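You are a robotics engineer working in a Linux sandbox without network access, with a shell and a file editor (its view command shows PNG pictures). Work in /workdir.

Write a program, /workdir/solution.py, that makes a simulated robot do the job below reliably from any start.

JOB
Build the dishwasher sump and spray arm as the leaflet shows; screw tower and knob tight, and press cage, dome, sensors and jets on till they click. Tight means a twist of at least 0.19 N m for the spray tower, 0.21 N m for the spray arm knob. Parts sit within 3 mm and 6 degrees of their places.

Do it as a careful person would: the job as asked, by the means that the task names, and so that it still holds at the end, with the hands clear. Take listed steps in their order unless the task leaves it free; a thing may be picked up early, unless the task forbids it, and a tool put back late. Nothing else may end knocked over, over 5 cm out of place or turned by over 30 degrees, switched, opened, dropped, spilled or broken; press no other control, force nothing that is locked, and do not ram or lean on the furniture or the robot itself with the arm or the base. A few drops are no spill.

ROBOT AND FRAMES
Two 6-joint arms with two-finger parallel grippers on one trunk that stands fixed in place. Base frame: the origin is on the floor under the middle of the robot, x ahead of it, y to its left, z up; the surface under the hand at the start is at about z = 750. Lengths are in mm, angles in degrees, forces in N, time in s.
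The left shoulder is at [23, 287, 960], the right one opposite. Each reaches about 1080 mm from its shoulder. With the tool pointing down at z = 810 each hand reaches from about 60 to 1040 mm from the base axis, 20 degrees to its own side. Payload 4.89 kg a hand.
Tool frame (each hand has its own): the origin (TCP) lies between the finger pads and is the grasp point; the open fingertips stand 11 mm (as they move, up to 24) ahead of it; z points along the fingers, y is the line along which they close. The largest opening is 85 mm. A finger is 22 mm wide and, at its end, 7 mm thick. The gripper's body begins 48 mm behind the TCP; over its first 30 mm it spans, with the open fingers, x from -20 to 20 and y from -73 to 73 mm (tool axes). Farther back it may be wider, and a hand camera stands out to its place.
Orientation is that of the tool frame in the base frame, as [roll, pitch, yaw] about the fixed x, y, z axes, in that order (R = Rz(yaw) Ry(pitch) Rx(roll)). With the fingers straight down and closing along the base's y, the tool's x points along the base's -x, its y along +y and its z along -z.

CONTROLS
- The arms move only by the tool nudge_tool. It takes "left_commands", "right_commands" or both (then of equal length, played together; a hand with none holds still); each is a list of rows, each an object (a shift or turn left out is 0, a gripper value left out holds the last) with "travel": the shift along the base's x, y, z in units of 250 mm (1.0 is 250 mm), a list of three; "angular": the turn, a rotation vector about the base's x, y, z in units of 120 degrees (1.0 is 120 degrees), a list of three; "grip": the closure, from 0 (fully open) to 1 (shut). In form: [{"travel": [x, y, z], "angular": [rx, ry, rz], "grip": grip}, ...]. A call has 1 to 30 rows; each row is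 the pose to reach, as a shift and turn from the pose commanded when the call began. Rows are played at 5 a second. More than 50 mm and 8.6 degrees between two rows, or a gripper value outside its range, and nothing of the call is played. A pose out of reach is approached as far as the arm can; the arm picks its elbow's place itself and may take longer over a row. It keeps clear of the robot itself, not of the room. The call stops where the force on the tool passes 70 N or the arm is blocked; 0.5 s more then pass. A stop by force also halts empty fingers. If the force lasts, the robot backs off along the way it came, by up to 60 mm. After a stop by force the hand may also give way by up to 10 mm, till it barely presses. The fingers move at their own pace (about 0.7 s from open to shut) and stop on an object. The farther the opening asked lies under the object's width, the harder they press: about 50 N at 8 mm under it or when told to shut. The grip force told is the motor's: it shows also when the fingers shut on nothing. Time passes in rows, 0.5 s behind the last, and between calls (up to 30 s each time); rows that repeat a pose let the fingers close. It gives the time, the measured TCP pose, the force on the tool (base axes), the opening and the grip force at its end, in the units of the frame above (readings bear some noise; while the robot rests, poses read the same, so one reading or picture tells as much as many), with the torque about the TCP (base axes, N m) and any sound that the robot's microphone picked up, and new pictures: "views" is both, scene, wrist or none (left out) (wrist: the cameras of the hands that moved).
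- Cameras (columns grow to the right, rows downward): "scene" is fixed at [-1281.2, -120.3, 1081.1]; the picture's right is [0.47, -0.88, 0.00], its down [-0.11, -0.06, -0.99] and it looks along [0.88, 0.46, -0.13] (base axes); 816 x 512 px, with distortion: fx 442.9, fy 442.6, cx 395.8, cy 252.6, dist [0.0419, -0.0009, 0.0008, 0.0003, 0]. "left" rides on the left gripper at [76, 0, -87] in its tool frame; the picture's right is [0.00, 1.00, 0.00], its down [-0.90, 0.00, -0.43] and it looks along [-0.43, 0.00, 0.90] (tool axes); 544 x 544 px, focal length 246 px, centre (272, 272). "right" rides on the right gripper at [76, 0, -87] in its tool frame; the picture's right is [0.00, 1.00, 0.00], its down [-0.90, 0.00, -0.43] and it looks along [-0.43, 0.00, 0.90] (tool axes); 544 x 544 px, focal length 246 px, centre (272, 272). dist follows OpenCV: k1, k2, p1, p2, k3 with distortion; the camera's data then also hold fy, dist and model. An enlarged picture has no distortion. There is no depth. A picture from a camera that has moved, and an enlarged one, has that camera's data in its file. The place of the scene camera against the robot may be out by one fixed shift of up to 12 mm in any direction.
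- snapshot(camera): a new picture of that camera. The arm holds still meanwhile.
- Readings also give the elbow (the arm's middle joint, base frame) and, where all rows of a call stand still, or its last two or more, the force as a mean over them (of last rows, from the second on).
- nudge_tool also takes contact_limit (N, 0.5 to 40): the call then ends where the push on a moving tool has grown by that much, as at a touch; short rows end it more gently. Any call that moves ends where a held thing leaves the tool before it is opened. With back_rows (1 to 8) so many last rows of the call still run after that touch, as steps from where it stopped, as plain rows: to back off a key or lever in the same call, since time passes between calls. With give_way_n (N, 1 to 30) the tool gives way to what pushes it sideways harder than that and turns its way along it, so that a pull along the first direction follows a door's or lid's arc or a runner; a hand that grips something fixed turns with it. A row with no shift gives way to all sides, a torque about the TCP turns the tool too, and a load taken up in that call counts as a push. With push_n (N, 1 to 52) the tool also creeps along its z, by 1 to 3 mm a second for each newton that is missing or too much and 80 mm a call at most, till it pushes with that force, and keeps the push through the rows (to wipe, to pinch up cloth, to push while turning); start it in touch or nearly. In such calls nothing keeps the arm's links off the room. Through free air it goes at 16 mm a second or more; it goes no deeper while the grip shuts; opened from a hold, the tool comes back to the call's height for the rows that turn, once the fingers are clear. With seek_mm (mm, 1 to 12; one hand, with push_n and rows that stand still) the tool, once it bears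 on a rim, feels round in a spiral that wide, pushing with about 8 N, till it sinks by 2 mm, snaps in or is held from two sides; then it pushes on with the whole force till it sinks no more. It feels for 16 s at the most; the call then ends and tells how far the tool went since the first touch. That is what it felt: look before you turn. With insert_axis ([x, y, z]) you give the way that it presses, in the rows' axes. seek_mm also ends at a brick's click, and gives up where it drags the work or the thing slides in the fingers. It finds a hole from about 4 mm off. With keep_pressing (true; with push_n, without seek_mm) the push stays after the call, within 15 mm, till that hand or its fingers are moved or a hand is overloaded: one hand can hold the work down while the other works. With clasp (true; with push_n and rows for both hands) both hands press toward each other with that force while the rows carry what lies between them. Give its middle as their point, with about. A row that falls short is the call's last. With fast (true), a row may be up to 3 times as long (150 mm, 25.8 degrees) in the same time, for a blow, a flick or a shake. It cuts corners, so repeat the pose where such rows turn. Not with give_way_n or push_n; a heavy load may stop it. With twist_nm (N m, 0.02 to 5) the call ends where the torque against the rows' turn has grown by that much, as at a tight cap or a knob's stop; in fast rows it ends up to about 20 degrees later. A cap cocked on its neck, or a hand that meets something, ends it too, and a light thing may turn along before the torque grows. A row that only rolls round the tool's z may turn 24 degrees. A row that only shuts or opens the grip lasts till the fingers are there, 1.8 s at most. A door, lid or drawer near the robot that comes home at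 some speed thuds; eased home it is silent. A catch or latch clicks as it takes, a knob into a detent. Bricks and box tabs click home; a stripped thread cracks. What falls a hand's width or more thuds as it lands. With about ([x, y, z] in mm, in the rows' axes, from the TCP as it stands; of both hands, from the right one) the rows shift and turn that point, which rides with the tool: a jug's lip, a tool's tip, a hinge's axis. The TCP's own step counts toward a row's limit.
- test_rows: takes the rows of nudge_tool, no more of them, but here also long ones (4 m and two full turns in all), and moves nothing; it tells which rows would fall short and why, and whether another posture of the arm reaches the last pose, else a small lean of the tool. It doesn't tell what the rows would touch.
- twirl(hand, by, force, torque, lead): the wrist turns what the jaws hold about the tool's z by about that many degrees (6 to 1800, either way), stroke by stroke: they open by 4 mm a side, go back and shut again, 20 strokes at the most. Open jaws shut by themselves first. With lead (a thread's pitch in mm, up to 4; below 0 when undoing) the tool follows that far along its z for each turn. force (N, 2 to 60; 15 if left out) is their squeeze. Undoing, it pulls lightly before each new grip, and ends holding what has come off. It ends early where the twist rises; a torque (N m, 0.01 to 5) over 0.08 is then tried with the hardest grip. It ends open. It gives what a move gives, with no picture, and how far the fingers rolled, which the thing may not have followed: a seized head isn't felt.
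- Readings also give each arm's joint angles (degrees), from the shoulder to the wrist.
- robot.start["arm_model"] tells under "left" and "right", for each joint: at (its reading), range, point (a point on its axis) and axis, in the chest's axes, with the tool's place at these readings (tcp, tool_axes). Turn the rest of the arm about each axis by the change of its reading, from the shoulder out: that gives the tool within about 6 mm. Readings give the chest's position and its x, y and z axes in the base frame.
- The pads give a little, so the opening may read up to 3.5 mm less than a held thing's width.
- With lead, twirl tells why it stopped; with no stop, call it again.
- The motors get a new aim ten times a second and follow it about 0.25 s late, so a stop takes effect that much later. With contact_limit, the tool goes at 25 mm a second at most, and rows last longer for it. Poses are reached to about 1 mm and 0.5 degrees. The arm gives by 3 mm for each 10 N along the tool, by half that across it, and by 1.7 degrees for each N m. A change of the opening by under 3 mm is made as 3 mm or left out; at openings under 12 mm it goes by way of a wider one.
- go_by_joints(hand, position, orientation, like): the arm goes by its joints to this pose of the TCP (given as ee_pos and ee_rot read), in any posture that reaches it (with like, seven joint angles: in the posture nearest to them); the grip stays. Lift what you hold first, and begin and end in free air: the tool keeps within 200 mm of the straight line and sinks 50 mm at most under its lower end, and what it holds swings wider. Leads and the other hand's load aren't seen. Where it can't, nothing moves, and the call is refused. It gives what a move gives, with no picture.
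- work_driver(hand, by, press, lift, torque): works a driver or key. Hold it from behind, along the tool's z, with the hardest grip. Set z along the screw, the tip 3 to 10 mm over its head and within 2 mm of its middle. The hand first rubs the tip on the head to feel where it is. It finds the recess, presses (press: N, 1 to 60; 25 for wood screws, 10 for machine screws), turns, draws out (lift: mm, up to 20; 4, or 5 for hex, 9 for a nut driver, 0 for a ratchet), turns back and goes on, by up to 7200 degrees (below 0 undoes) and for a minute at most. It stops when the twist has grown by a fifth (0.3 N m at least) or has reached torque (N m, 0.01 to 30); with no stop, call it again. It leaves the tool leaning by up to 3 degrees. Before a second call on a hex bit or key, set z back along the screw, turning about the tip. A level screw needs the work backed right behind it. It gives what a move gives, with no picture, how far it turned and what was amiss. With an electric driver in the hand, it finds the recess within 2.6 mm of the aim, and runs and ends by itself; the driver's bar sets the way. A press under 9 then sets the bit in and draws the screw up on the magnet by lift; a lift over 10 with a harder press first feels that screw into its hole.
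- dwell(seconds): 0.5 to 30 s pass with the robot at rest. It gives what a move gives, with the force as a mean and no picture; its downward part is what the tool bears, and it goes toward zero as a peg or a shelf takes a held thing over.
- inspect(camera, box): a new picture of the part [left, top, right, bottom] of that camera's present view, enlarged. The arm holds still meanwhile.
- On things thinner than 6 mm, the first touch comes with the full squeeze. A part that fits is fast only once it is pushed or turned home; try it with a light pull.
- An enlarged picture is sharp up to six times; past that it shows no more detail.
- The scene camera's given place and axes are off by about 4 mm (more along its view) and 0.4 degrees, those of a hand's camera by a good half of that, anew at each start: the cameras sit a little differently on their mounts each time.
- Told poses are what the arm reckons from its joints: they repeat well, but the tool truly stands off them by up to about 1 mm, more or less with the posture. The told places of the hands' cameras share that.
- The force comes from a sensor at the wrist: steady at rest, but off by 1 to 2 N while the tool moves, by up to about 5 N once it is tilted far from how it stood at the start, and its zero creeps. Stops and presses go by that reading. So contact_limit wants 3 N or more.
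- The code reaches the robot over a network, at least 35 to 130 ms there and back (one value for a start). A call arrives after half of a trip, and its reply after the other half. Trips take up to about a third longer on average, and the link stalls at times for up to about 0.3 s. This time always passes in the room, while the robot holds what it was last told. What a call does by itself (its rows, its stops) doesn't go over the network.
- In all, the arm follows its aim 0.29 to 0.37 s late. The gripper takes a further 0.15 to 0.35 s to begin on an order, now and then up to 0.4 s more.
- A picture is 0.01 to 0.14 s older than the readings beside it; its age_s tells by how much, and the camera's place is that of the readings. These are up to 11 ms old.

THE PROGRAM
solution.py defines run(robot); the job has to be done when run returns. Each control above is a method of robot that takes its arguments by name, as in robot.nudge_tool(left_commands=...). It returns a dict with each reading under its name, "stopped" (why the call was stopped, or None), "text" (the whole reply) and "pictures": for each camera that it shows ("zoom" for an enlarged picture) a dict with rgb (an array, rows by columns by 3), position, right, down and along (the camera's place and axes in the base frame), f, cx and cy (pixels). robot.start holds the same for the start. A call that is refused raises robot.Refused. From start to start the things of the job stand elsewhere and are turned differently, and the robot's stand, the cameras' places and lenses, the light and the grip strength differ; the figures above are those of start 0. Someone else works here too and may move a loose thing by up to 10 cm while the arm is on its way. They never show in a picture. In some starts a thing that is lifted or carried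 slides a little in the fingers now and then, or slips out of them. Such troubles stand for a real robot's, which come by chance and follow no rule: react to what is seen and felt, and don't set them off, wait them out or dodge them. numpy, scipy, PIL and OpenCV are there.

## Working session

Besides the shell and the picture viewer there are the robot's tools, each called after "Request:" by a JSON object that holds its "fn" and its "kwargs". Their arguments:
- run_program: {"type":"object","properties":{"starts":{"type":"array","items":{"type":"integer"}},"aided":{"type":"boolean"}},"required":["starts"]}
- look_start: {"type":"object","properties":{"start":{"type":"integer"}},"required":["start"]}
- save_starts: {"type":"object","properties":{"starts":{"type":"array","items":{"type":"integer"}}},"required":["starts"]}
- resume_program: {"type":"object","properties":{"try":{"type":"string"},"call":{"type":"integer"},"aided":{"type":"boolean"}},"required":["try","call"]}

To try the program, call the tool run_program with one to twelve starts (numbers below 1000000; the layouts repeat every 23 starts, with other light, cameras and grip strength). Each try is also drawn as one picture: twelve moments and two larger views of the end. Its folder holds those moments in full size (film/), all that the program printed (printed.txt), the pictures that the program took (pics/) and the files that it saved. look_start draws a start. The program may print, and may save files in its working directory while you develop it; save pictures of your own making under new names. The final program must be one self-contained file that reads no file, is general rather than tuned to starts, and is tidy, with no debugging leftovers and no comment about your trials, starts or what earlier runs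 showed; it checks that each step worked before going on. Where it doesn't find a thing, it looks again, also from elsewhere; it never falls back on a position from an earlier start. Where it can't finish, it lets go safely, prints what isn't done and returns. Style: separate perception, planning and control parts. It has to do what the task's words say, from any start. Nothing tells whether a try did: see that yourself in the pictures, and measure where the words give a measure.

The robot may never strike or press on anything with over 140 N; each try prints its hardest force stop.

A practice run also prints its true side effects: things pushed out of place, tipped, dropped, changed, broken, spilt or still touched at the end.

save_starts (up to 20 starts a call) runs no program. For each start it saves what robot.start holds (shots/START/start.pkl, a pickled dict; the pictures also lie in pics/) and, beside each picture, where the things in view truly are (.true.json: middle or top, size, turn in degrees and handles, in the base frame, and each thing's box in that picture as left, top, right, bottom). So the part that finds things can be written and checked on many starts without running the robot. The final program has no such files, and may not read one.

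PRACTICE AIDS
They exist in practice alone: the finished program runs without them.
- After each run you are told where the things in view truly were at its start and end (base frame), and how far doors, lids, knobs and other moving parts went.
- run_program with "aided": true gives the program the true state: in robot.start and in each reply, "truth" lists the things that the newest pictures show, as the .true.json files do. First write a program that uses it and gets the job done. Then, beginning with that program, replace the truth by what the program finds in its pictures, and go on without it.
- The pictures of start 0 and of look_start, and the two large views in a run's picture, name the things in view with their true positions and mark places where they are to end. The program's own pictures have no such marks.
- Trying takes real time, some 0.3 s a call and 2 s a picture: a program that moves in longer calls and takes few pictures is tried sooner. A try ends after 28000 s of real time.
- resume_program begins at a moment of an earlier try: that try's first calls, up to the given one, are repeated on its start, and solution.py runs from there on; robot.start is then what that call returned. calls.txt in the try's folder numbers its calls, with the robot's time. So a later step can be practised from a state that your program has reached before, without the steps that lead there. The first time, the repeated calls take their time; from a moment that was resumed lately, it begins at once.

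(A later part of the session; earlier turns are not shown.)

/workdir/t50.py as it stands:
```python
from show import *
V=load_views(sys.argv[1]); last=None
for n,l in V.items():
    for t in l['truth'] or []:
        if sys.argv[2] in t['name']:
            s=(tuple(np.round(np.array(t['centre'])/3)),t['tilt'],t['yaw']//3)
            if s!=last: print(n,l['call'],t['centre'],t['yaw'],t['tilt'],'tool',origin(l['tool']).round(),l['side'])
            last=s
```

```bash
cd /workdir; cat src/b_models.py; sed -n 1,304p src/a_geometry.py | grep -n "^def \|^class \|    def " 
```

```text
from a_geometry import *  # DEV
# ======================================================================================
# Models of the things and of the hand
# ======================================================================================

WELL, BOSS, FLOAT_PIN, BALL_CUP = (0, -56), (0, 22), (-70, -22), (-68, 40)
HEAT_PORT, TURBIDITY_PORT = (72, -20), (68, 40)
NIPPLES = (-175, -95, 95, 175)
BLADE_OUTLINE = ((14, 20), (70, 20), (196, 13.8), (206, 9.5), (210, 2.5))

# Colours against the housing's grey: log red/green, log blue/green, their spread, range of log brightness.
PALETTE = {
    "black": (0.03, -0.04, 0.14, -2.5, -0.75), "blue": (-0.39, 0.5, 0.2, -1.0, 0.1),
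    "brass": (0.3, -0.85, 0.2, -1.2, 0.1), "brown": (0.5, -0.27, 0.13, -1.5, -0.3),
    "cream": (0.07, -0.2, 0.08, -0.3, 0.6), "gold": (0.27, -0.87, 0.17, -1.0, 0.1),
    "green": (-0.5, -0.44, 0.17, -1.2, 0.0), "grey": (-0.01, 0.0, 0.08, -0.8, 0.15),
    "mesh": (0.05, -0.07, 0.13, -1.2, -0.05), "orange": (0.65, -0.72, 0.17, -0.9, 0.1),
    "red": (1.15, -0.13, 0.25, -1.3, -0.2), "steel": (0.03, -0.03, 0.15, -1.0, 0.6),
    "teal": (-0.62, 0.02, 0.18, -1.3, -0.1), "white": (0.04, -0.04, 0.1, -0.1, 0.8),
    "wood": (0.29, -0.43, 0.1, -1.0, 0.1), "yellow": (0.14, -0.92, 0.18, -0.7, 0.3)}
PLAIN_COLOURS = ("black", "grey", "mesh", "white")

HOUSING = Shape(
    Lathe("grey", [(108, 30), (108, 42), (107.2, 43)], bore=(103.8, 35, 43)),
    Lathe("grey", [(27.5, 35), (27.5, 52.3), (26.8, 53)], WELL, (24.5, 35, 53)),
    Lathe("grey", [(22, 35), (22, 56), (21, 57)], BOSS, (18.6, 49, 57)),
    Lathe("grey", [(3, 49), (3, 64.5), (1.6, 66)], BOSS),
    Lathe("grey", [(14.1, 35), (14.1, 47)], TURBIDITY_PORT, (10.9, 35, 47)),
    Lathe("grey", [(9.55, 35), (9.55, 47)], HEAT_PORT, (6.4, 35, 47)),
    Lathe("grey", [(16, 35), (16, 41), (13, 41), (13, 48), (12, 49)], BALL_CUP, (10, 43, 49)),
    Lathe("grey", [(18.5, 35), (18.5, 39), (15.5, 39), (15.5, 45), (14.7, 46)], FLOAT_PIN),
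    Lathe("grey", [(4, 46), (4, 66.6), (2.6, 68)], FLOAT_PIN),
    step=3.0)

FLOAT = Shape(Lathe("yellow", [(12, 0), (13, 1), (13, 19), (12, 20)], bore=(4.5, 0, 20), chamfer=1.2))
BALL = Shape(Sphere("red", 9.5), step=1.5)
DOME = Shape(Lathe("green", [(17.5, 0), (18.5, 1.2), (18.5, 31), (16.9, 34), (0, 35)], bore=(16, 0, 31)))
CAGE = Shape(Lathe("white", [(16, 0), (16, 24), (15.2, 25)], bore=(13.4, 0, 22)))
HEAT_SENSOR = Shape(
    Lathe("brass", [(5, 0), (6, 1), (6, 4.8)]),
    Lathe("black", [(6, 4.8), (6, 6.6)]),
    Lathe("brass", [(6, 6.6), (6, 10)]),
    Lathe("brown", [(9, 10), (9, 23), (8, 24)]),
    *(block("steel", (x - 0.4, x + 0.4), (-2.4, 2.4), (24, 29)) for x in (-3, 3)),
    step=1.5)
TURBIDITY_SENSOR = Shape(
    Lathe("brass", [(9.5, 0), (10.5, 1), (10.5, 10)]),
    Lathe("black", [(14, 10), (14, 23), (13, 24)]),
    block("white", (-7, 7), (-4.5, 4.5), (24, 31)))
SCREEN = Shape(
    Prism("mesh", np.vstack([42 * ring(40) - 37 * Y, 37.5 * ring(40) + 41 * Y])[:, :2], 0, 1.5,
          holes=((0, -37, 28), (0, 41, 22.6))),
    block("black", (-20, 20), (-1, 5), (1.5, 14)),
    step=3.0)
DIVERTER = Shape(
    Prism("cream", 18 * ring(36)[:, :2], 0, 3, holes=((12, 0, 4), (0, 0, 3.5))),
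    Lathe("cream", [(7, 3), (7, 20), (6, 21)], bore=(3.5, 3, 21)))
TOWER = Shape(
    Lathe("black", [(27.5, 0), (27.5, 17), (26.7, 18), (19, 18), (19, 21.5), (15, 25), (15, 43), (14, 44),
                    (8, 44), (8, 77.3), (6.3, 79)], bore=(22.5, 0, 12)),
    step=2.5)
FINE_FILTER = Shape(
    Lathe("white", [(23, 0), (23, 1.6)]),
    Lathe("grey", [(23, 1.6), (23, 2)]),
    Lathe("mesh", [(23.7, 2), (23.7, 34)], bore=(21, 2, 34)),
    *(Lathe("white", [(24, low), (24, low + 5)], bore=(23.6, low, low + 5)) for low in (1, 29)),
    step=2.5)
COARSE_FILTER = Shape(
    Lathe("teal", [(19.3, 0), (20.5, 1.2), (20.5, 30), (27, 30), (27, 34), (26.2, 35)]),
    block("teal", (-20, 20), (-4, 4), (35, 49)),
    step=2.5)
BEARING_RING = Shape(
    Lathe("gold", [(14.3, 0), (15, 0.7), (15, 7.2), (14.3, 8)], bore=(8.5, 1, 8), chamfer=1.2), step=1.5)
SPRAY_ARM = Shape(
    Lathe("grey", [(22, 0), (22, 17), (21, 18)], bore=(8.6, 0, 18)),
    *(Prism("grey", [(side * (x - inset), half * (y - inset)) for x, y in BLADE_OUTLINE for half in (-1, 1)], low, high)
      for side in (-1, 1) for inset, low, high in ((0, 3, 12), (2, 12, 14))),
    *(Lathe("grey", [(4.5, 14), (4.5, 19.8), (3.3, 21)], (x, 0), (2, 20.9, 21)) for x in NIPPLES),
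    step=2.5)
KNOB = Shape(Lathe("white", [(16, 0), (16, 14.7), (14.7, 16)], bore=(8.2, 0, 11)))
ORANGE_JET, BLUE_JET = (Shape(Lathe(colour, [(8.5, 0), (8.5, 11.5), (4.5, 15)], bore=(4.7, 0, 9)), step=1.5)
                        for colour in ("orange", "blue"))

TRAY_SIZE, TRAY_FLOOR, TRAY_RIM = np.array([250.0, 238.0]), 8.0, 13.0
TRAY = Shape(
    block("wood", (-122, 122), (-116, 116), (0, TRAY_FLOOR)),
    *(block("wood", (side * 122, side * 125), (-119, 119), (0, TRAY_RIM)) for side in (-1, 1)),
    *(block("wood", (-122, 122), (side * 116, side * 119), (0, TRAY_RIM)) for side in (-1, 1)),
    step=4.0)
HOLDERS = {"left": (Shape(Lathe("wood", [(12.5, 0), (12.5, 4)], bore=(10, 0, 4))), (-92, -78)),
           "right": (Shape(Lathe("wood", [(10, 0), (10, 6)], bore=(7, 0, 6))), (0, -82))}
LEAFLET = Shape(block("white", (-260, 260), (0, 4), (0, 300)), step=8.0)

# The bench, in the housing's frame: x to the right, y toward the leaflet.
TABLE_HEIGHT, DECK_HEIGHT = 750, 35
SIDES = {"left": -1, "right": 1}
TRAY_OFFSET, BENCH_WIDTH, BENCH_FRONT, BENCH_BACK = 260, 430, -190, 210
LEAFLET_LEAN, LEAFLET_GAP, WALL_GAP = 30, 52, 31


@dataclass(frozen=True)
class Hold:
    """Where the pads may bear on a part: its width there, and from which height to which."""
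    width: float
    low: float
    high: float
    closing: float = None       # the direction to close along, unless the part is round there
    at: tuple = (0, 0)


@dataclass(frozen=True, eq=False)
class Kind:
    """A kind of part: how it is held and how it is fitted."""
    name: str
    shape: Shape
    holds: tuple                # the best one first
    place: tuple                # of its foot when it is home
    entry: float                # how high over that place it first meets its guide
    rest: float = 0             # how high over that place it rests till it is pressed or screwed
    fit: str = "loose"          # or "push", "click", "screw" or "jet"
    period: float = 0           # the turn after which it looks the same; 0 if it is round
    press: tuple = None         # height of the face to press on, the fingers' opening and direction of closing
    pitch: float = 0
    twist: float = 0            # at which it counts as tight, in N m
    lead: float = 0             # how far it is seated short of its final heading
    top: float = math.inf       # what stands over this height is too slight to be in the way

    @property
    def thread(self):
        """The angle that it turns through from its rest to its place."""
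        return 360 * self.rest / self.pitch

    @property
    def spin(self):
        """How far a fit to a picture may turn it about its own axis."""
        return 0 if not self.period else 3 if self.shape.wide else 12

    @property
    def solid(self):
        return self.shape.points[self.shape.points[:, 2] <= self.top]


KINDS = {kind.name: kind for kind in (
    Kind("float", FLOAT, (Hold(26, 1, 19),), (*FLOAT_PIN, 46), 22),
    Kind("ball", BALL, (Hold(19, 3.5, 9.5),), (*BALL_CUP, 43), 6),
    Kind("dome", DOME, (Hold(37, 2, 31),), (*FLOAT_PIN, 39.2), 29, 2.5, "click", press=(35, 0, 0)),
    Kind("cage", CAGE, (Hold(32, 2, 24),), (*BALL_CUP, 41.8), 21, 2.5, "click", press=(25, 0, 0)),
    Kind("heat sensor", HEAT_SENSOR, (Hold(18, 10.5, 23), Hold(12, 1, 9)), (*HEAT_PORT, 37.3), 10, 1.5, "click",
         period=180, press=(24, 7, 90), top=24),
    Kind("turbidity sensor", TURBIDITY_SENSOR, (Hold(28, 10.5, 23),), (*TURBIDITY_PORT, 37.3), 10, 2.5, "click",
         period=180, press=(31, 0, 0)),
    Kind("screen", SCREEN, (Hold(40, 2, 14, 0, (0, 2)),), (0, -19, 35.5), 22, period=360),
    Kind("diverter disc", DIVERTER, (Hold(14, 4, 20), Hold(36, 0, 3)), (*BOSS, 49.3), 17, period=360),
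    Kind("tower", TOWER, (Hold(30, 25.5, 43),), (*BOSS, 49), 22, 7, "screw", pitch=2.4, twist=0.19),
    Kind("fine filter", FINE_FILTER, (Hold(48, 2, 34),), (*WELL, 36), 17, 9, "push", press=(34, 38, 0)),
    Kind("coarse filter", COARSE_FILTER, (Hold(8, 36, 49, 90), Hold(41, 2, 28)), (*WELL, 40), 30, 0, "push",
         period=180, press=(49, 0, 0)),
    Kind("bearing ring", BEARING_RING, (Hold(30, 0, 7.4),), (*BOSS, 93), 35),
    Kind("spray arm", SPRAY_ARM, (Hold(44, 0, 17, 90),), (*BOSS, 101), 27, period=180, lead=100),
    Kind("knob", KNOB, (Hold(32, 6, 14.7),), (*BOSS, 119), 9, 8, "screw", pitch=2, twist=0.21),
    Kind("orange jet", ORANGE_JET, (Hold(17, 0, 11.5),), (175, 0, 14), 7, 1, "jet", press=(15, 0, 0)),
    Kind("blue jet", BLUE_JET, (Hold(17, 0, 11.5),), (95, 0, 14), 7, 1, "jet", press=(15, 0, 0)))}

BLADE_HOLD = Hold(34.5, 3, 14, 90, (135, 0))

FULL_OPENING = 85.0
LINK_RADII, TRUNK_RADIUS = np.array([70, 60, 50]), 150
TRAVEL_HEIGHT, STROKE, SHOVE = 90, 150, 60
PARKING = {"left": (350, 480, 1050), "right": (380, -420, 1050)}
FINGERS_DOWN = turn(Y * 180)


def fingertip(opening):
    """How far the fingertips stand ahead of the tool's origin."""
    return math.sqrt(57.15 ** 2 - (opening / 2 - 5.4) ** 2) - 32.4


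def hand_boxes(opening):
    """The hand as boxes in the tool frame: rows of (x, y, z) ranges. The first two are the pads."""
    gap, tip = opening / 2, fingertip(opening)
    finger = [((-11, 11), (gap, gap + 7), (tip - 37, tip)),
              ((-11, 11), (gap + 7, gap + 14), (tip - 45, tip - 6)),
              ((-19, 19), (gap, min(gap + 40, 76)), (-48, tip - 42))]
    boxes = [(xs, sorted(side * y for y in ys), zs) for xs, ys, zs in finger for side in (-1, 1)]
    boxes += [((-20, 20), (-75, 75), (-98, -48)), ((-38, 38), (-38, 38), (-240, -98)),
              ((-55, -37), (-18, 18), (-122, -82)), ((37, 98), (-15, 15), (-125, -80))]
    return np.array(boxes, float)


def corners_of(boxes):
    return boxes[:, (0, 1, 2), list(itertools.product((0, 1), repeat=3))]
23:def note(*things): pass  # DEV
26:def unit(vectors):
31:def shift(*offset):
37:def turn(vector, about=None):
46:def inverse(pose):
50:def carry(pose, points):
54:def origin(pose):
58:def rotation_vector(pose):
62:def heading(pose):
67:def tilt(pose):
72:def wrap(angle, period=360):
76:def swing(start, end):
84:def level(pose):
89:def ring(count, start=0.0):
95:def line(start, end, step):
102:def circle(centre, radius, step):
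108:def room_at(place, points):
113:def stacked(pairs):
118:class Lathe:
125:    def __init__(self, colour, outline, at=(0, 0), bore=None, chamfer=0):
132:    def contains(self, points, skin):
143:    def edges(self, eye, step):
163:    def surface(self, step):
179:class Sphere(Lathe):
182:    def __init__(self, colour, radius):
186:    def edges(self, eye, step):
193:class Prism:
196:    def __init__(self, colour, outline, low, high, holes=()):
206:    def covers(self, points, skin):
212:    def contains(self, points, skin):
215:    def edges(self, eye, step):
224:    def surface(self, step):
239:def block(colour, xs, ys, zs):
243:class Shape:
246:    def __init__(self, *solids, step=2.0):
262:    def contains(self, points, skin):
265:    def edges(self, eye):
270:    def hides(self, points, eye):
289:class Body:
295:    def middle(self):
299:    def points(self):
302:    def hides(self, points, eye):
```

```bash
cd /workdir; export OMP_NUM_THREADS=1 OPENBLAS_NUM_THREADS=1; grep -n "DROPPED blue" -A12 runs/038_start162/notes.txt | cut -c1-170; grep -n "DROPPED blue" -A12 runs/038_start164/notes.txt | cut -c1-170;  timeout 200 python3 show.py 038_start162 237:243 -r
```

```text
405:  [854 p184] DROPPED blue jet 16 [-112.    12.5  175. ]
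406-blue jet: it slipped out of the fingers; looking again
407-  [857 p185] LANDED ((blue spray jet [-369.5  -18.6   15. ] 0))
408-  [859 p186] LANDED ((blue spray jet [-369.5  -18.6   15. ] 0))
409-  [861 p187] examined 0.23 [655.  137.1 799.7] 90.49 110 (1 4 0 8 6 3 0 1 9 13 15 1 2 0 1 2 0 0 8 5 0 3 8 0)
410-  [868 p189] found blue jet 0.46 [579.2 152.8 757.5] 0.00
411-  [874 p192] examined 0.00 [579.9 156.8 752.5] 121.63 25 (0 0 0 0 0 0 0 0 0 0 0)
412-blue jet: a closer look does not show it; looking again
413-  [882 p195] examined 0.00 [580.2 155.5 748.7] 89.55 25 (0 0 0 0 0 0 0 0 0 0 0)
414-blue jet: a closer look does not show it; looking again
415-  [890 p198] examined 0.07 [639.8 139.5 801.5] 92.98 110 (0 0 0 7 1 1 0 0 3 0 0 0 0 2 1 0 0 5 2 7 0 0 5 0)
416-  [927 p208] found blue jet 0.78 [860.4 322.6 765.5] 0.00
417-  [934 p211] examined 0.75 [860.6 322.8 765.5] 0.00 25 (2128 2385 2449 2109 2404 2123 2115 2087 2488 2466 2083)
415:  [908 p196] DROPPED blue jet 11 [-14.1   7.7 174.8]
416-blue jet: it slipped out of the fingers; looking again
417-  [913 p197] LANDED ((blue spray jet [-348.8  -37.6   14.8] 0))
418-  [915 p198] LANDED ((blue spray jet [-348.8  -37.6   14.8] 0))
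419-  [917 p199] examined 0.21 [572.9   7.  820.4] 92.98 110 (0 1 2 0 0 3 2 0 3 4 0 1 1 0 3 1 4 2 0 4 0 32 3 8)
420-  [939 p207] found blue jet 0.21 [664.1  79.3 758.7] 88.11
421-  [946 p210] examined 0.00 [665.   77.5 760. ] 3.19 25 (0 0 0 0 0 0 0 0 0 0 0)
422-blue jet: a closer look does not show it; looking again
423-  [953 p213] examined 0.00 [665.4  77.7 751.6] 87.35 25 (0 0 0 0 0 0 0 0 0 0 0)
424-blue jet: a closer look does not show it; looking again
425-  [962 p216] examined 0.41 [567.2   8.3 820.5] 92.46 110 (1 0 77 17 0 1 0 0 0 4 0 1 0 5 6 3 4 0 0 0 1 15 0 0)
426-  [969 p219] examined 0.07 [557.8  36.2 824.4] 130.82 25 (0 1 1 0 0 0 0 0 0 0 0)
427-blue jet: a closer look does not show it; looking again
```

View /workdir/tmp/o.png

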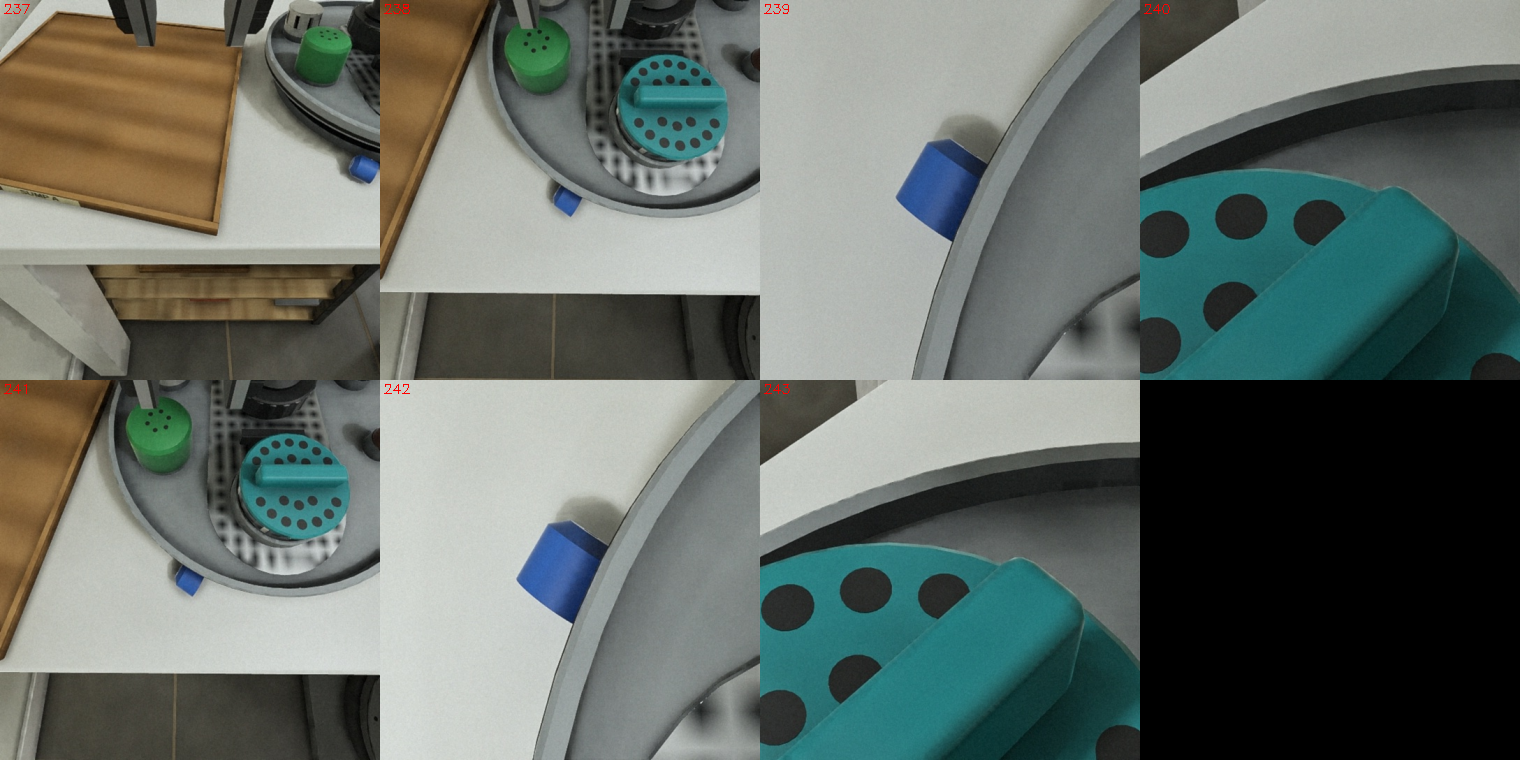

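```bash
cd /workdir; f() { sed -n "/$2/,/$3/p" runs/038_start$1/notes.txt | grep -v "TRUE" | sed 's/ ([0-9 ]*)\?$//' | cut -c1-130; }; echo 163; f 163 "== turbidity" "== screen"; f 163 "== coarse" "== bearing"; f 163 "== spray arm" "calls"
```

```text
163
== turbidity sensor call 206 t 374.8 cpu 58
  [208 p47] grip turbidity sensor 0.01 (40 -47.69 0.00 [ 0.   0.  34.6])
  [212 p48] home in 0.67 [-0.1  0.2  0. ] 4.58
  [215 p49] home in 0.60 [ 0.2 -0.   0. ] 0.19
  [216 p49] gripped 27.90 28 [-0.   0.7  1.6]
  [217 p50] in hand 0.63 0.32 [-0.5  0.3  0.6] [ 0.1 -0.3 -0.4]
  [220 p50] DROPPED turbidity sensor 5 [ 68.   40.4 132.6]
turbidity sensor: it slipped out of the fingers; looking again
  [223 p51] LANDED ((turbidity sensor [193.4 -14.4  22.7] 68))
  [225 p52] LANDED ((turbidity sensor [193.4 -14.4  22.7] 68))
  [227 p53] examined 0.26 [610.9  37.  811.3] 31.54 110
  [231 p55] found turbidity sensor 0.43 [587.2 -19.7 800.8] 0.00
  [233 p56] gone turbidity sensor
turbidity sensor: it is not where it was; looking again
  [240 p59] examined 0.27 [610.4  36.6 812.2] 31.25 110
  [242 p60] found turbidity sensor 0.66 [421.2  70.8 765.7] 111.55
  [244 p61] gone turbidity sensor
turbidity sensor: it is not where it was; looking again
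  [247 p62] found turbidity sensor 0.16 [583.9  88.8 800.7] 115.38
  [251 p64] examined 0.27 [610.5  36.6 812.1] 32.04 110
  [253 p65] gone turbidity sensor
turbidity sensor: it is not where it was; looking again
  [260 p68] examined 0.25 [610.7  36.8 811.9] 30.93 110
  [264 p70] found turbidity sensor 0.41 [587.2 -19.3 800.8] 0.00
  [266 p71] gone turbidity sensor
turbidity sensor: it is not where it was; looking again
  [273 p74] examined 0.27 [609.7  36.6 813. ] 29.34 110
  [277 p76] found turbidity sensor 0.41 [587.4 -19.2 800.8] 0.00
  [279 p77] gone turbidity sensor
turbidity sensor: it is not where it was; looking again
SKIPPED turbidity sensor turbidity sensor went wrong 6 times
== screen call 280 t 718.7 cpu 282
== coarse filter call 507 t 1168.4 cpu 348
  [509 p120] grip coarse filter 1.18 (20 -134.86 0.00 [ 0.   0.  60.9])
  [513 p121] home in 0.67 [ 0.2 -0.4  0. ] -0.26
  [516 p122] home in 0.67 [-0.2 -0.2  0. ] 0.07
  [517 p122] gripped 8.00 8 [-0.3  0.4  0.7]
  [518 p123] in hand 0.73 0.39 [-0.5  0.2 -0.2] [ 0.2 -0.6  0.2]
  [520 p123] >> heard: thud
  [521 p123] DROPPED coarse filter 13 [144.2  12.9 184.7]
coarse filter: it slipped out of the fingers; looking again
  [524 p124] LANDED ((coarse filter [ 93.4 111.8  22.7] 148))
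  [524 p124] found coarse filter 0.43 [605.4 -91.2 774.8] 0.00
  [526 p125] LANDED ((coarse filter [ 93.4 111.8  22.7] 148))
  [528 p126] examined 0.68 [606.7 -89.8 771.8] 148.37 110
  [534 p129] examined 0.69 [606.2 -89.1 772. ] 149.69 25
  [534 p129] grip coarse filter 32.41 (53 -112.41 15.00 [-10.8   0.    5.6])
  [539 p130] home in 0.48 [-0.3 -1.2  0. ] 4.51
  [546 p131] home in 0.42 [ 0.1 -0.1  0. ] 0.14
  [547 p131] gripped 40.50 41 [-0.1  1.2  0.1]
  [548 p132] in hand 0.46 0.49 [-0.1  0.3 -0.3] [ 0.   1.7 -0.2]
  [552 p133] in hand 0.56 0.05 [-0.1  0.3 -0.3] [-0.   1.9 -0.2]
  [562 p136] examined 0.54 [ 461.9 -172.   782.3] 76.81 25
  [562 p136] grip coarse filter 15.91 (53 -50.60 0.00 [-10.6  -0.   16.4])
  [564 p137] home in 0.55 [-0.1 -0.2  0. ] -0.14
  [571 p138] home in 0.49 [ 0.3 -0.4  0. ] 0.73
  [572 p138] gripped 39.50 41 [-0.5  0.1  0.6]
  [573 p139] in hand 0.57 0.35 [-0.1  0.5  0.5] [ 0.1  0.7 -0.9]
  [576 p140] in hand 0.64 0.16 [-0.1  0.4  0.9] [ 0.1  1.  -0.5]
  [582 p141] gone coarse filter
  [582 p141] found coarse filter 0.25 [ 532.4 -264.7  778.7] 111.88
  [586 p143] examined -0.00 [ 517.9 -252.2  814.3] 79.89 25
coarse filter: a closer look does not show it; looking again
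  [589 p144] gone coarse filter
coarse filter: it is not where it was; looking again
  [596 p147] examined 0.22 [ 597.3 -316.2  810.6] 129.67 110
  [641 p165] gone bearing ring
  [641 p165] found bearing ring 0.19 [455.3 -95.1 762.3] 180.00
SKIPPED coarse filter the coarse filter is nowhere to be seen
== bearing ring call 656 t 1538.0 cpu 454
== spray arm call 713 t 1635.1 cpu 463
  [717 p186] grip spray arm 0.63 (56 -133.04 0.00 [-0.  -0.  23.4])
  [721 p187] home in 0.66 [ 0.  -0.4  0. ] 0.01
  [724 p188] home in 0.61 [ 0.3 -0.3  0. ] 0.02
  [725 p188] gripped 44.10 44 [-0.1  0.4  0.9]
  [726 p189] in hand 0.65 0.31 [-0.1  0.3  0.1] [ 0.1 -0.4 -0.2]
  [729 p189] DROPPED spray arm 14 [ -0.4  21.7 166.1]
spray arm: it slipped out of the fingers; looking again
  [732 p190] LANDED ((lower spray arm [-24.3  85.   58.7] 165))
  [734 p191] LANDED ((lower spray arm [-24.3  85.   58.7] 165))
  [736 p192] examined 0.55 [675.    9.7 815.1] 16.86 110
  [742 p195] examined 0.55 [675.    9.7 814.5] 16.54 25
spray arm: there was no room for the fingers; looking again
  [749 p198] examined 0.55 [674.9   9.7 815.2] 16.13 25
spray arm: there was no room for the fingers; looking again
  [756 p201] examined 0.52 [675.    9.  815.9] 15.61 25
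  [761 p202] home in 0.48 [0.2 0.8 0. ] 0.11
  [768 p203] home in 0.44 [ 0.1 -0.6  0. ] 0.11
  [769 p203] gripped 44.10 44 [ 0.4 -0.3  1.3]
  [770 p204] in hand 0.50 0.83 [ 1.6  0.4 -1.7] [0.  0.  0.1]
  [773 p205] housing 0.67 [-0.7 -0.   0. ] -137.73
  [775 p206] in hand 0.47 0.49 [ 1.1  0.3 -0.8] [0.  0.6 0.2]
  [775 p206] housing 0.61 [-0.2  0.3  0. ] -137.72
  [777 p206] inserted 29.06 0 [-0.4  1.  -1.4]
  [779 p206] pushed 4.26 [-3.3  1.8  7.2]
  [780 p206] >> the right tool went since the first touch: [-1.8, 0.1, 0.0]
  [780 p206] >> stopped in row 2 (right hand): it sank and bears again, or is held from two sides; the commanded pose is now the m
  [780 p206] sought 4.36 [-1.9  2.   7.2]
spray arm: it does not go into its place; looking again
  [786 p207] housing 0.63 [ 0.3 -0.3  0. ] -137.82
  [788 p208] in hand 0.46 0.53 [ 1.5  0.3 -0.7] [0.  0.8 0.2]
  [788 p208] housing 0.60 [ 0.1 -0.   0. ] -137.84
  [794 p208] inserted 29.76 0 [ 0.   0.3 -1.1]
  [796 p208] pushed 4.56 [-0.9  0.3  1.1]
  [797 p208] >> the right tool went since the first touch: [-1.9, -0.2, -0.1]
  [797 p208] >> stopped in row 2 (right hand): it sank and bears again, or is held from two sides; the commanded pose is now the m
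  [797 p208] sought 4.16 [-1.   1.3  7.1]
spray arm: it does not go into its place; looking again
  [803 p209] housing 0.63 [-0.4 -0.3  0. ] -137.93
  [805 p210] in hand 0.46 0.57 [ 1.3  0.3 -0.7] [0.  1.  0.2]
  [805 p210] housing 0.61 [ 0.3 -0.   0. ] -137.94
  [811 p210] inserted 29.66 0 [-0.3  1.9 -0.1]
  [813 p210] pushed 4.36 [-2.1  2.5  0.9]
  [814 p210] >> the right tool went since the first touch: [-2.3, -0.7, -0.8]
  [814 p210] >> stopped in row 2 (right hand): it sank and bears again, or is held from two sides; the commanded pose is now the m
  [814 p210] sought 3.76 [-0.2  0.9  6.2]
spray arm: it does not go into its place; looking again
Stopped: spray arm went wrong 6 times.
Not done: turbidity sensor, coarse filter, spray arm, knob, orange jet, orange jet, blue jet, blue jet.
calls 825 t 1912.7 cpu 528
```

```bash
cd /workdir; export OMP_NUM_THREADS=1 OPENBLAS_NUM_THREADS=1; timeout 200 python3 show.py 038_start163 51 54 55 60 141 144; timeout 100 python3 t50.py 038_start163 "turbidity" | head; timeout 100 python3 t50.py 038_start163 "coarse" | head -20
```

```text
1 3 [430.0, -20.0, 773.0] -135.0 0 tool [612. 116. 904.] left
51 223 [447.0, -63.0, 773.0] 144.0 68 tool [627. -74. 922.] right
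1 3 [423.0, -242.0, 782.0] -135.0 0 tool [612. 116. 904.] left
124 524 [606.0, -89.0, 773.0] -18.0 148 tool [ 552. -107.  923.] right
133 552 [458.0, -178.0, 851.0] 42.0 88 tool [ 472. -193.  862.] right
134 558 [462.0, -172.0, 783.0] 42.0 77 tool [ 509. -233.  897.] right
140 576 [458.0, -177.0, 852.0] 23.0 18 tool [ 461. -193.  846.] right
141 582 [505.0, -234.0, 881.0] 60.0 20 tool [ 511. -241.  896.] right
142 584 [529.0, -330.0, 838.0] 15.0 8 tool [ 528. -340.  862.] right
143 586 [635.0, -345.0, 775.0] 53.0 77 tool [ 527. -259.  869.] right
```

View /workdir/tmp/o.png

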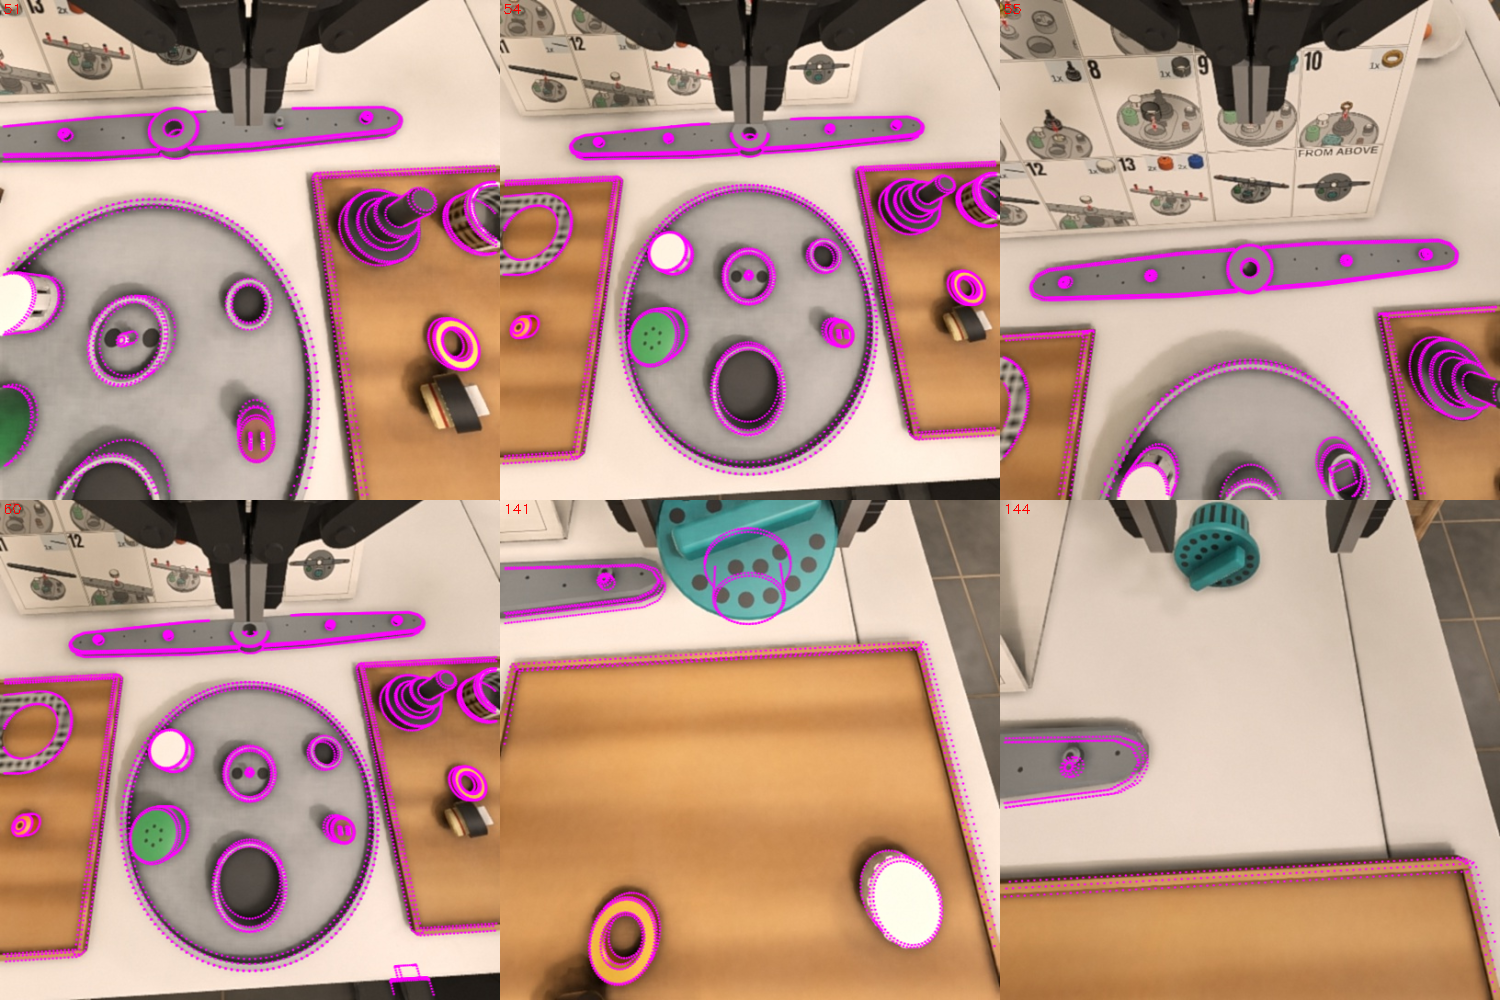

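```bash
cd /workdir; f() { sed -n "/$2/,/$3/p" runs/038_start$1/notes.txt | grep -v "TRUE" | sed 's/ ([0-9 ]*)\?$//' | cut -c1-130; }; echo 165; f 165 "DROPPED spray arm" "calls"; echo 167; f 167 "DROPPED float" "== ball" | head -14; f 167 "DROPPED coarse" "== bear" | head -20; echo 160;  f 160 "DROPPED heat" "== turb" ; f 160 "DROPPED coarse" "== bear" | head
```

```text
165
  [655 p158] DROPPED spray arm 10 [  2.2  51.2 167.1]
spray arm: it slipped out of the fingers; looking again
  [658 p159] LANDED
  [660 p160] LANDED
  [662 p161] examined 0.51 [773.  -33.8 767.3] 23.38 110
  [668 p164] examined 0.55 [768.1 -40.2 767.1] 7.55 25
  [673 p165] home in 0.51 [0.6 0.5 0. ] 0.05
  [680 p166] home in 0.41 [0.2 0.4 0. ] 0.04
  [681 p166] gripped 44.40 44 [-0.6  0.2  0. ]
  [682 p167] in hand 0.48 2.48 [ 5.3  0.2 -5.4] [-0.1  0.4 -0.5]
  [686 p168] housing 0.68 [-0.2 -0.2  0. ] -134.45
  [688 p169] in hand 0.49 1.15 [-1.1 -0.   2.4] [-0.1  0.8  0.4]
  [688 p169] housing 0.65 [0.5 0.1 0. ] -134.47
  [694 p169] inserted 33.10 0 [ 0.3 -0.1  0.3]
  [695 p169] pushed 33.00 [-0.2  0.1  1.1]
  [696 p169] >> the right tool went since the first touch: [-1.3, 3.3, -17.4]
  [696 p169] >> stopped in row 2 (right hand): it sank and bears again, or is held from two sides; the commanded pose is now the m
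  [696 p169] sought 15.60 [0.2 0.3 5.1]
spray arm: it does not go into its place; looking again
  [702 p170] housing 0.68 [-0.5 -0.   0. ] -134.48
  [704 p171] in hand 0.50 0.82 [-0.1 -0.2  0.6] [0.1 1.7 0.1]
  [704 p171] housing 0.64 [0.4 0.1 0. ] -134.45
  [706 p171] inserted 32.03 0 [-0.4  0.4  1.2]
  [707 p171] pushed 32.03 [-0.7  0.2  1.1]
  [708 p171] >> the right tool went since the first touch: [-3.7, 3.0, -16.6]
  [708 p171] >> stopped in row 2 (right hand): it sank and bears again, or is held from two sides; the commanded pose is now the m
  [708 p171] sought 15.33 [-0.1  0.1  5.7]
spray arm: it does not go into its place; looking again
  [714 p172] housing 0.65 [-0.4 -0.2  0. ] -134.41
  [716 p173] in hand 0.48 1.88 [ 0.7 -0.1 -0.7] [ 0.   5.  -0.3]
  [716 p173] housing 0.65 [ 0.2 -0.   0. ] -134.48
  [718 p174] in hand 0.52 0.58 [ 0.1  0.2 -0.9] [-0.1 -0.7 -0.2]
  [718 p174] housing 0.64 [ 0. -0.  0.] -134.45
  [720 p174] inserted 32.15 0 [-0.4  0.1  0.9]
  [721 p174] pushed 32.15 [-0.4  0.1  0.7]
  [722 p174] >> the right tool went since the first touch: [-4.2, 2.8, -27.2]
  [722 p174] >> stopped in row 2 (right hand): it sank and bears again, or is held from two sides; the commanded pose is now the m
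  [722 p174] sought 5.05 [-0.2  0.9  5.5]
spray arm: it does not go into its place; looking again
  [728 p175] housing 0.66 [-0.2  0.2  0. ] -134.41
  [730 p176] in hand 0.56 1.10 [ 1.1 -0.  -1.2] [ 0.1  2.9 -0.6]
  [730 p176] housing 0.67 [0.4 0.  0. ] -134.45
  [736 p176] inserted 32.40 0 [-0.2  0.4  1.6]
  [737 p176] pushed 32.40 [-0.2  0.3  1. ]
  [738 p176] >> the right tool went since the first touch: [-4.9, 3.1, -26.7]
  [738 p176] >> stopped in row 2 (right hand): it sank and bears again, or is held from two sides; the commanded pose is now the m
  [738 p176] sought 5.80 [-1.   0.4  5.3]
spray arm: it does not go into its place; looking again
  [744 p177] housing 0.65 [-0.2 -0.1  0. ] -134.43
  [746 p178] in hand 0.51 0.71 [ 1.5 -0.3 -1.7] [ 0.1  1.1 -0.4]
  [746 p178] housing 0.64 [0.2 0.  0. ] -134.40
  [748 p178] inserted 31.90 0 [0.  0.1 1.2]
  [749 p178] pushed 31.70 [0.1 0.2 1. ]
  [750 p178] >> the right tool went since the first touch: [-4.2, 2.6, -12.1]
  [750 p178] >> stopped in row 2 (right hand): it sank and bears again, or is held from two sides; the commanded pose is now the m
  [750 p178] sought 19.60 [0.8 1.1 5.6]
spray arm: it does not go into its place; looking again
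Stopped: spray arm went wrong 6 times.
Not done: spray arm, knob, orange jet, orange jet, blue jet, blue jet.
calls 762 t 1541.2 cpu 313
167
  [49 p15] DROPPED float 17 [-69.9 -23.7 127.4]
float: it slipped out of the fingers; looking again
  [52 p16] LANDED ((overfill float [-45.6 -21.1  47.9] 90))
  [52 p16] found float 0.69 [655.  204.5 798.1] 89.57
  [54 p17] LANDED ((overfill float [-45.6 -21.1  47.9] 90))
  [56 p18] examined 0.66 [654.7 204.2 798.5] 87.51 110
  [62 p21] examined 0.66 [655.  204.5 798.4] 90.01 25
  [62 p21] grip float 13.19 (31.00 -122.01 30.00 [ 3.3  0.  24.4])
  [67 p22] home in 0.63 [-0.2  0.4  0. ] 0.08
float: the fingers met something on the way down; looking again
  [81 p25] examined 0.67 [655.  204.5 798.1] 89.35 25
  [81 p25] grip float 13.38 (31.00 58.04 30.00 [-3.3 -0.  24.5])
  [83 p26] home in 0.72 [ 0.1 -0.   0. ] 0.10
float: the fingers met something on the way down; looking again
  [647 p153] DROPPED coarse filter 13 [  9.9 -26.5 203.3]
coarse filter: it slipped out of the fingers; looking again
  [650 p154] LANDED ((coarse filter [1165.8   -4.2 -725.1] 77))
  [652 p155] LANDED ((coarse filter [1165.8   -4.2 -725.1] 77))
  [654 p156] examined 0.06 [697.1 194.1 785.8] 152.54 110
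SKIPPED coarse filter the coarse filter is nowhere to be seen
== bearing ring call 719 t 1561.0 cpu 338
160
  [174 p46] DROPPED heat sensor 8 [ 71.6 -18.5 132.9]
heat sensor: it slipped out of the fingers; looking again
  [177 p47] LANDED ((heat sensor [-594.5 -765.8 -735.2] 90))
  [177 p47] found heat sensor 0.20 [ 602.3 -194.1  767.2] 77.52
  [179 p48] LANDED ((heat sensor [-594.5 -765.8 -735.2] 90))
  [181 p49] examined 0.07 [ 529.5 -146.7  867.6] 158.08 110
  [183 p50] gone heat sensor
heat sensor: it is not where it was; looking again
  [190 p53] examined 0.09 [ 604.2 -200.4  754.5] 76.46 110
  [206 p59] found heat sensor 0.17 [ 596.2 -179.3  761.3] 120.43
  [208 p60] gone heat sensor
  [208 p60] found heat sensor 0.16 [ 600.5 -194.3  767.2] 88.66
  [212 p62] examined 0.00 [ 611.3 -211.9  759.8] 89.83 25
heat sensor: a closer look does not show it; looking again
  [215 p63] gone heat sensor
heat sensor: it is not where it was; looking again
  [222 p66] examined 0.11 [ 604.5 -201.   753.5] 76.04 110
  [274 p84] found heat sensor 0.21 [ 492.4 -186.8  767.2] 88.17
  [276 p85] gone heat sensor
heat sensor: it is not where it was; looking again
  [283 p88] examined 0.11 [ 602.5 -199.8  748.6] 77.86 110
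  [299 p94] found heat sensor 0.20 [ 599.5 -182.5  761.3] 120.73
  [301 p95] gone heat sensor
  [301 p95] found heat sensor 0.16 [ 599.8 -193.4  767.2] 89.98
  [305 p97] examined 0.00 [ 611.6 -211.9  762. ] 91.12 25
heat sensor: a closer look does not show it; looking again
SKIPPED heat sensor heat sensor went wrong 6 times
== turbidity sensor call 306 t 957.1 cpu 395
  [670 p172] DROPPED coarse filter 16 [  0.4 -55.7 204.1]
coarse filter: it slipped out of the fingers; looking again
  [673 p173] LANDED ((coarse filter [  45.5 -986.5 -725.2] 77))
  [675 p174] LANDED ((coarse filter [ 249.2 -989.7 -725.2] 77))
  [677 p175] examined 0.09 [691.1  17.7 789.8] 148.95 110
SKIPPED coarse filter the coarse filter is nowhere to be seen
== bearing ring call 755 t 1950.0 cpu 545
```

```bash
cd /workdir; export OMP_NUM_THREADS=1 OPENBLAS_NUM_THREADS=1; timeout 100 python3 t50.py 038_start165 "lower spray" | head -20; grep -h "LANDED.*lower spray" runs/03[78]*/notes.txt | cut -c1-100 | uniq -f2;  f() { sed -n "/$2/,/$3/p" runs/038_start$1/notes.txt | grep -v "TRUE" | cut -c1-130; }; f 167 "DROPPED float" "== ball" | tail -22; timeout 200 python3 show.py 038_start165 163 164 167 169 
```

```text
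1 3 [764.0, -31.0, 761.0] -135.0 0 tool [662. 149. 900.] left
167 682 [768.0, -40.0, 760.0] -128.0 180 tool [767. -38. 786.] right
168 686 [671.0, 69.0, 892.0] -35.0 173 tool [671.  70. 917.] right
169 688 [671.0, 68.0, 886.0] -35.0 173 tool [672.  69. 911.] right
170 702 [671.0, 70.0, 895.0] -34.0 174 tool [670.  71. 920.] right
171 704 [670.0, 69.0, 886.0] -34.0 175 tool [670.  70. 911.] right
172 714 [670.0, 70.0, 896.0] -33.0 173 tool [670.  71. 921.] right
173 716 [670.0, 70.0, 886.0] -34.0 173 tool [670.  71. 910.] right
174 718 [670.0, 70.0, 886.0] -34.0 175 tool [668.  72. 911.] right
175 728 [669.0, 70.0, 896.0] -33.0 176 tool [667.  72. 920.] right
176 730 [670.0, 70.0, 886.0] -33.0 175 tool [668.  72. 910.] right
177 744 [671.0, 70.0, 896.0] -34.0 177 tool [668.  72. 920.] right
178 746 [671.0, 70.0, 886.0] -33.0 176 tool [668.  72. 910.] right
  [781 p185] LANDED ((lower spray arm [-43.4  44.3  70.9] 157))
  [606 p136] LANDED ((lower spray arm [-191.    14.5   20.2] 0))
  [648 p154] LANDED ((lower spray arm [ -0.8  22.5 110.9] 0))
  [636 p140] LANDED ((lower spray arm [  1.   21.8 110.7] 0))
  [849 p211] LANDED ((lower spray arm [33.9 59.6 63.4] 160))
  [784 p198] LANDED ((lower spray arm [31.4 65.7 63.2] 165))
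  [760 p183] LANDED ((lower spray arm [ -8.8 169.3   9.7] 180))
  [732 p190] LANDED ((lower spray arm [-24.3  85.   58.7] 165))
  [772 p192] LANDED ((lower spray arm [-40.4 184.9  10.9] 0))
  [583 p147] LANDED ((lower spray arm [ -5.  165.3  10.8] 0))
  [62 p21] examined 0.66 [655.  204.5 798.4] 90.01 25 (2841 3390 3401 3445 2867 2874 3095 3390 2889 3323 3384)
  [62 p21] grip float 13.19 (31.00 -122.01 30.00 [ 3.3  0.  24.4])
  [67 p22] home in 0.63 [-0.2  0.4  0. ] 0.08
float: the fingers met something on the way down; looking again
  [81 p25] examined 0.67 [655.  204.5 798.1] 89.35 25 (2586 3195 3411 3299 2916 3374 2922 3369 3063 2769 3323)
  [81 p25] grip float 13.38 (31.00 58.04 30.00 [-3.3 -0.  24.5])
  [83 p26] home in 0.72 [ 0.1 -0.   0. ] 0.10
float: the fingers met something on the way down; looking again
  [93 p29] examined 0.63 [654.9 204.6 798.2] 88.36 25 (3099 2128 2211 2855 2177 1983 3071 2918 2738 2187 3022)
  [93 p29] grip float 15.66 (31.00 -122.36 30.00 [ 3.3 -0.  24.5])
  [96 p30] home in 0.62 [0.1 0.6 0. ] 0.40
float: the fingers met something on the way down; looking again
  [107 p33] examined 0.67 [654.9 204.7 798.5] 90.13 25 (3578 3440 2599 3428 3116 2920 3113 2959 3382 3406 3408)
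  [107 p33] grip float 16.67 (31.00 58.01 30.00 [-3.4 -0.  24.4])
  [109 p34] home in 0.75 [ 0.1 -0.4  0. ] 0.07
float: the fingers met something on the way down; looking again
  [121 p37] examined 0.67 [655.  204.6 798.3] 89.36 25 (2869 2912 2757 3386 2784 2858 3404 2456 2474 2533 3456)
  [121 p37] grip float 18.99 (31.00 -121.98 30.00 [ 3.3  0.  24.5])
  [124 p38] home in 0.61 [-0.1  0.1  0. ] -0.03
float: the fingers met something on the way down; looking again
SKIPPED float float went wrong 6 times
== ball call 127 t 340.3 cpu 132
```

View /workdir/tmp/o.png

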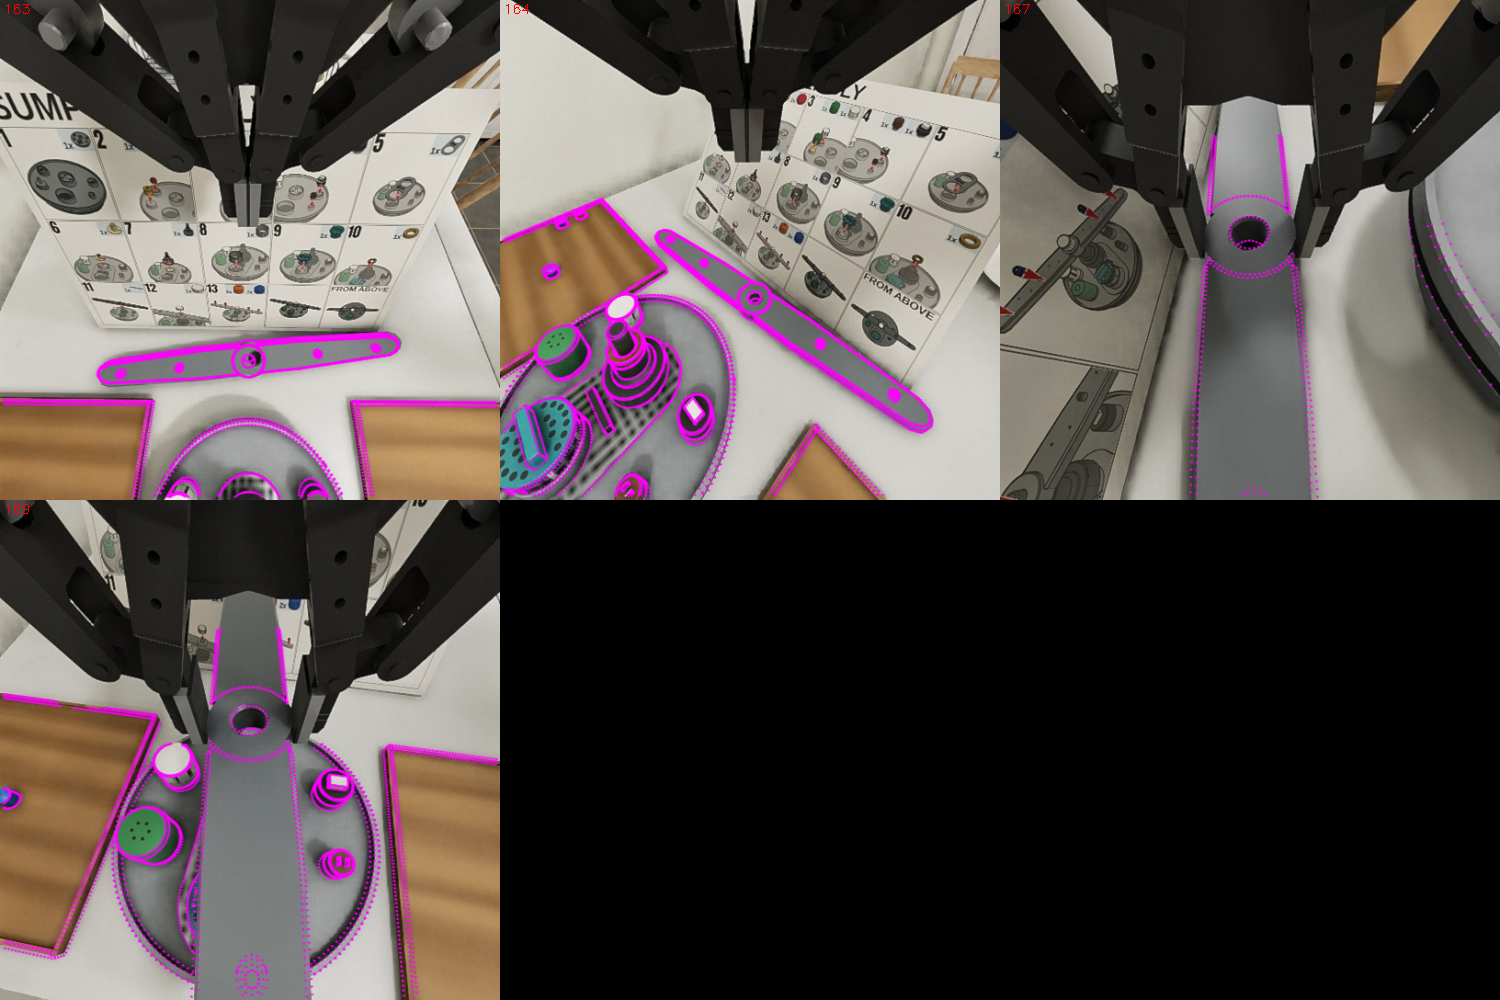

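```bash
cd /workdir; export OMP_NUM_THREADS=1 OPENBLAS_NUM_THREADS=1; sed -n 60,76p runs/038_start167/calls.txt | cut -c1-330; timeout 200 python3 show.py 038_start167 20 21 22 26 30 34 -r
```

```text
60 167.8 s inspect
61 171.6 s nudge_tool
62 171.7 s inspect
63 183.8 s nudge_tool
64 185.3 s nudge_tool
65 190.0 s nudge_tool
66 191.6 s nudge_tool
67 191.7 s inspect
68 192.9 s nudge_tool
69 194.0 s nudge_tool
70 195.1 s nudge_tool
71 196.2 s nudge_tool
72 197.3 s nudge_tool
73 199.6 s nudge_tool
74 201.3 s nudge_tool
75 206.1 s nudge_tool
76 207.0 s nudge_tool
```

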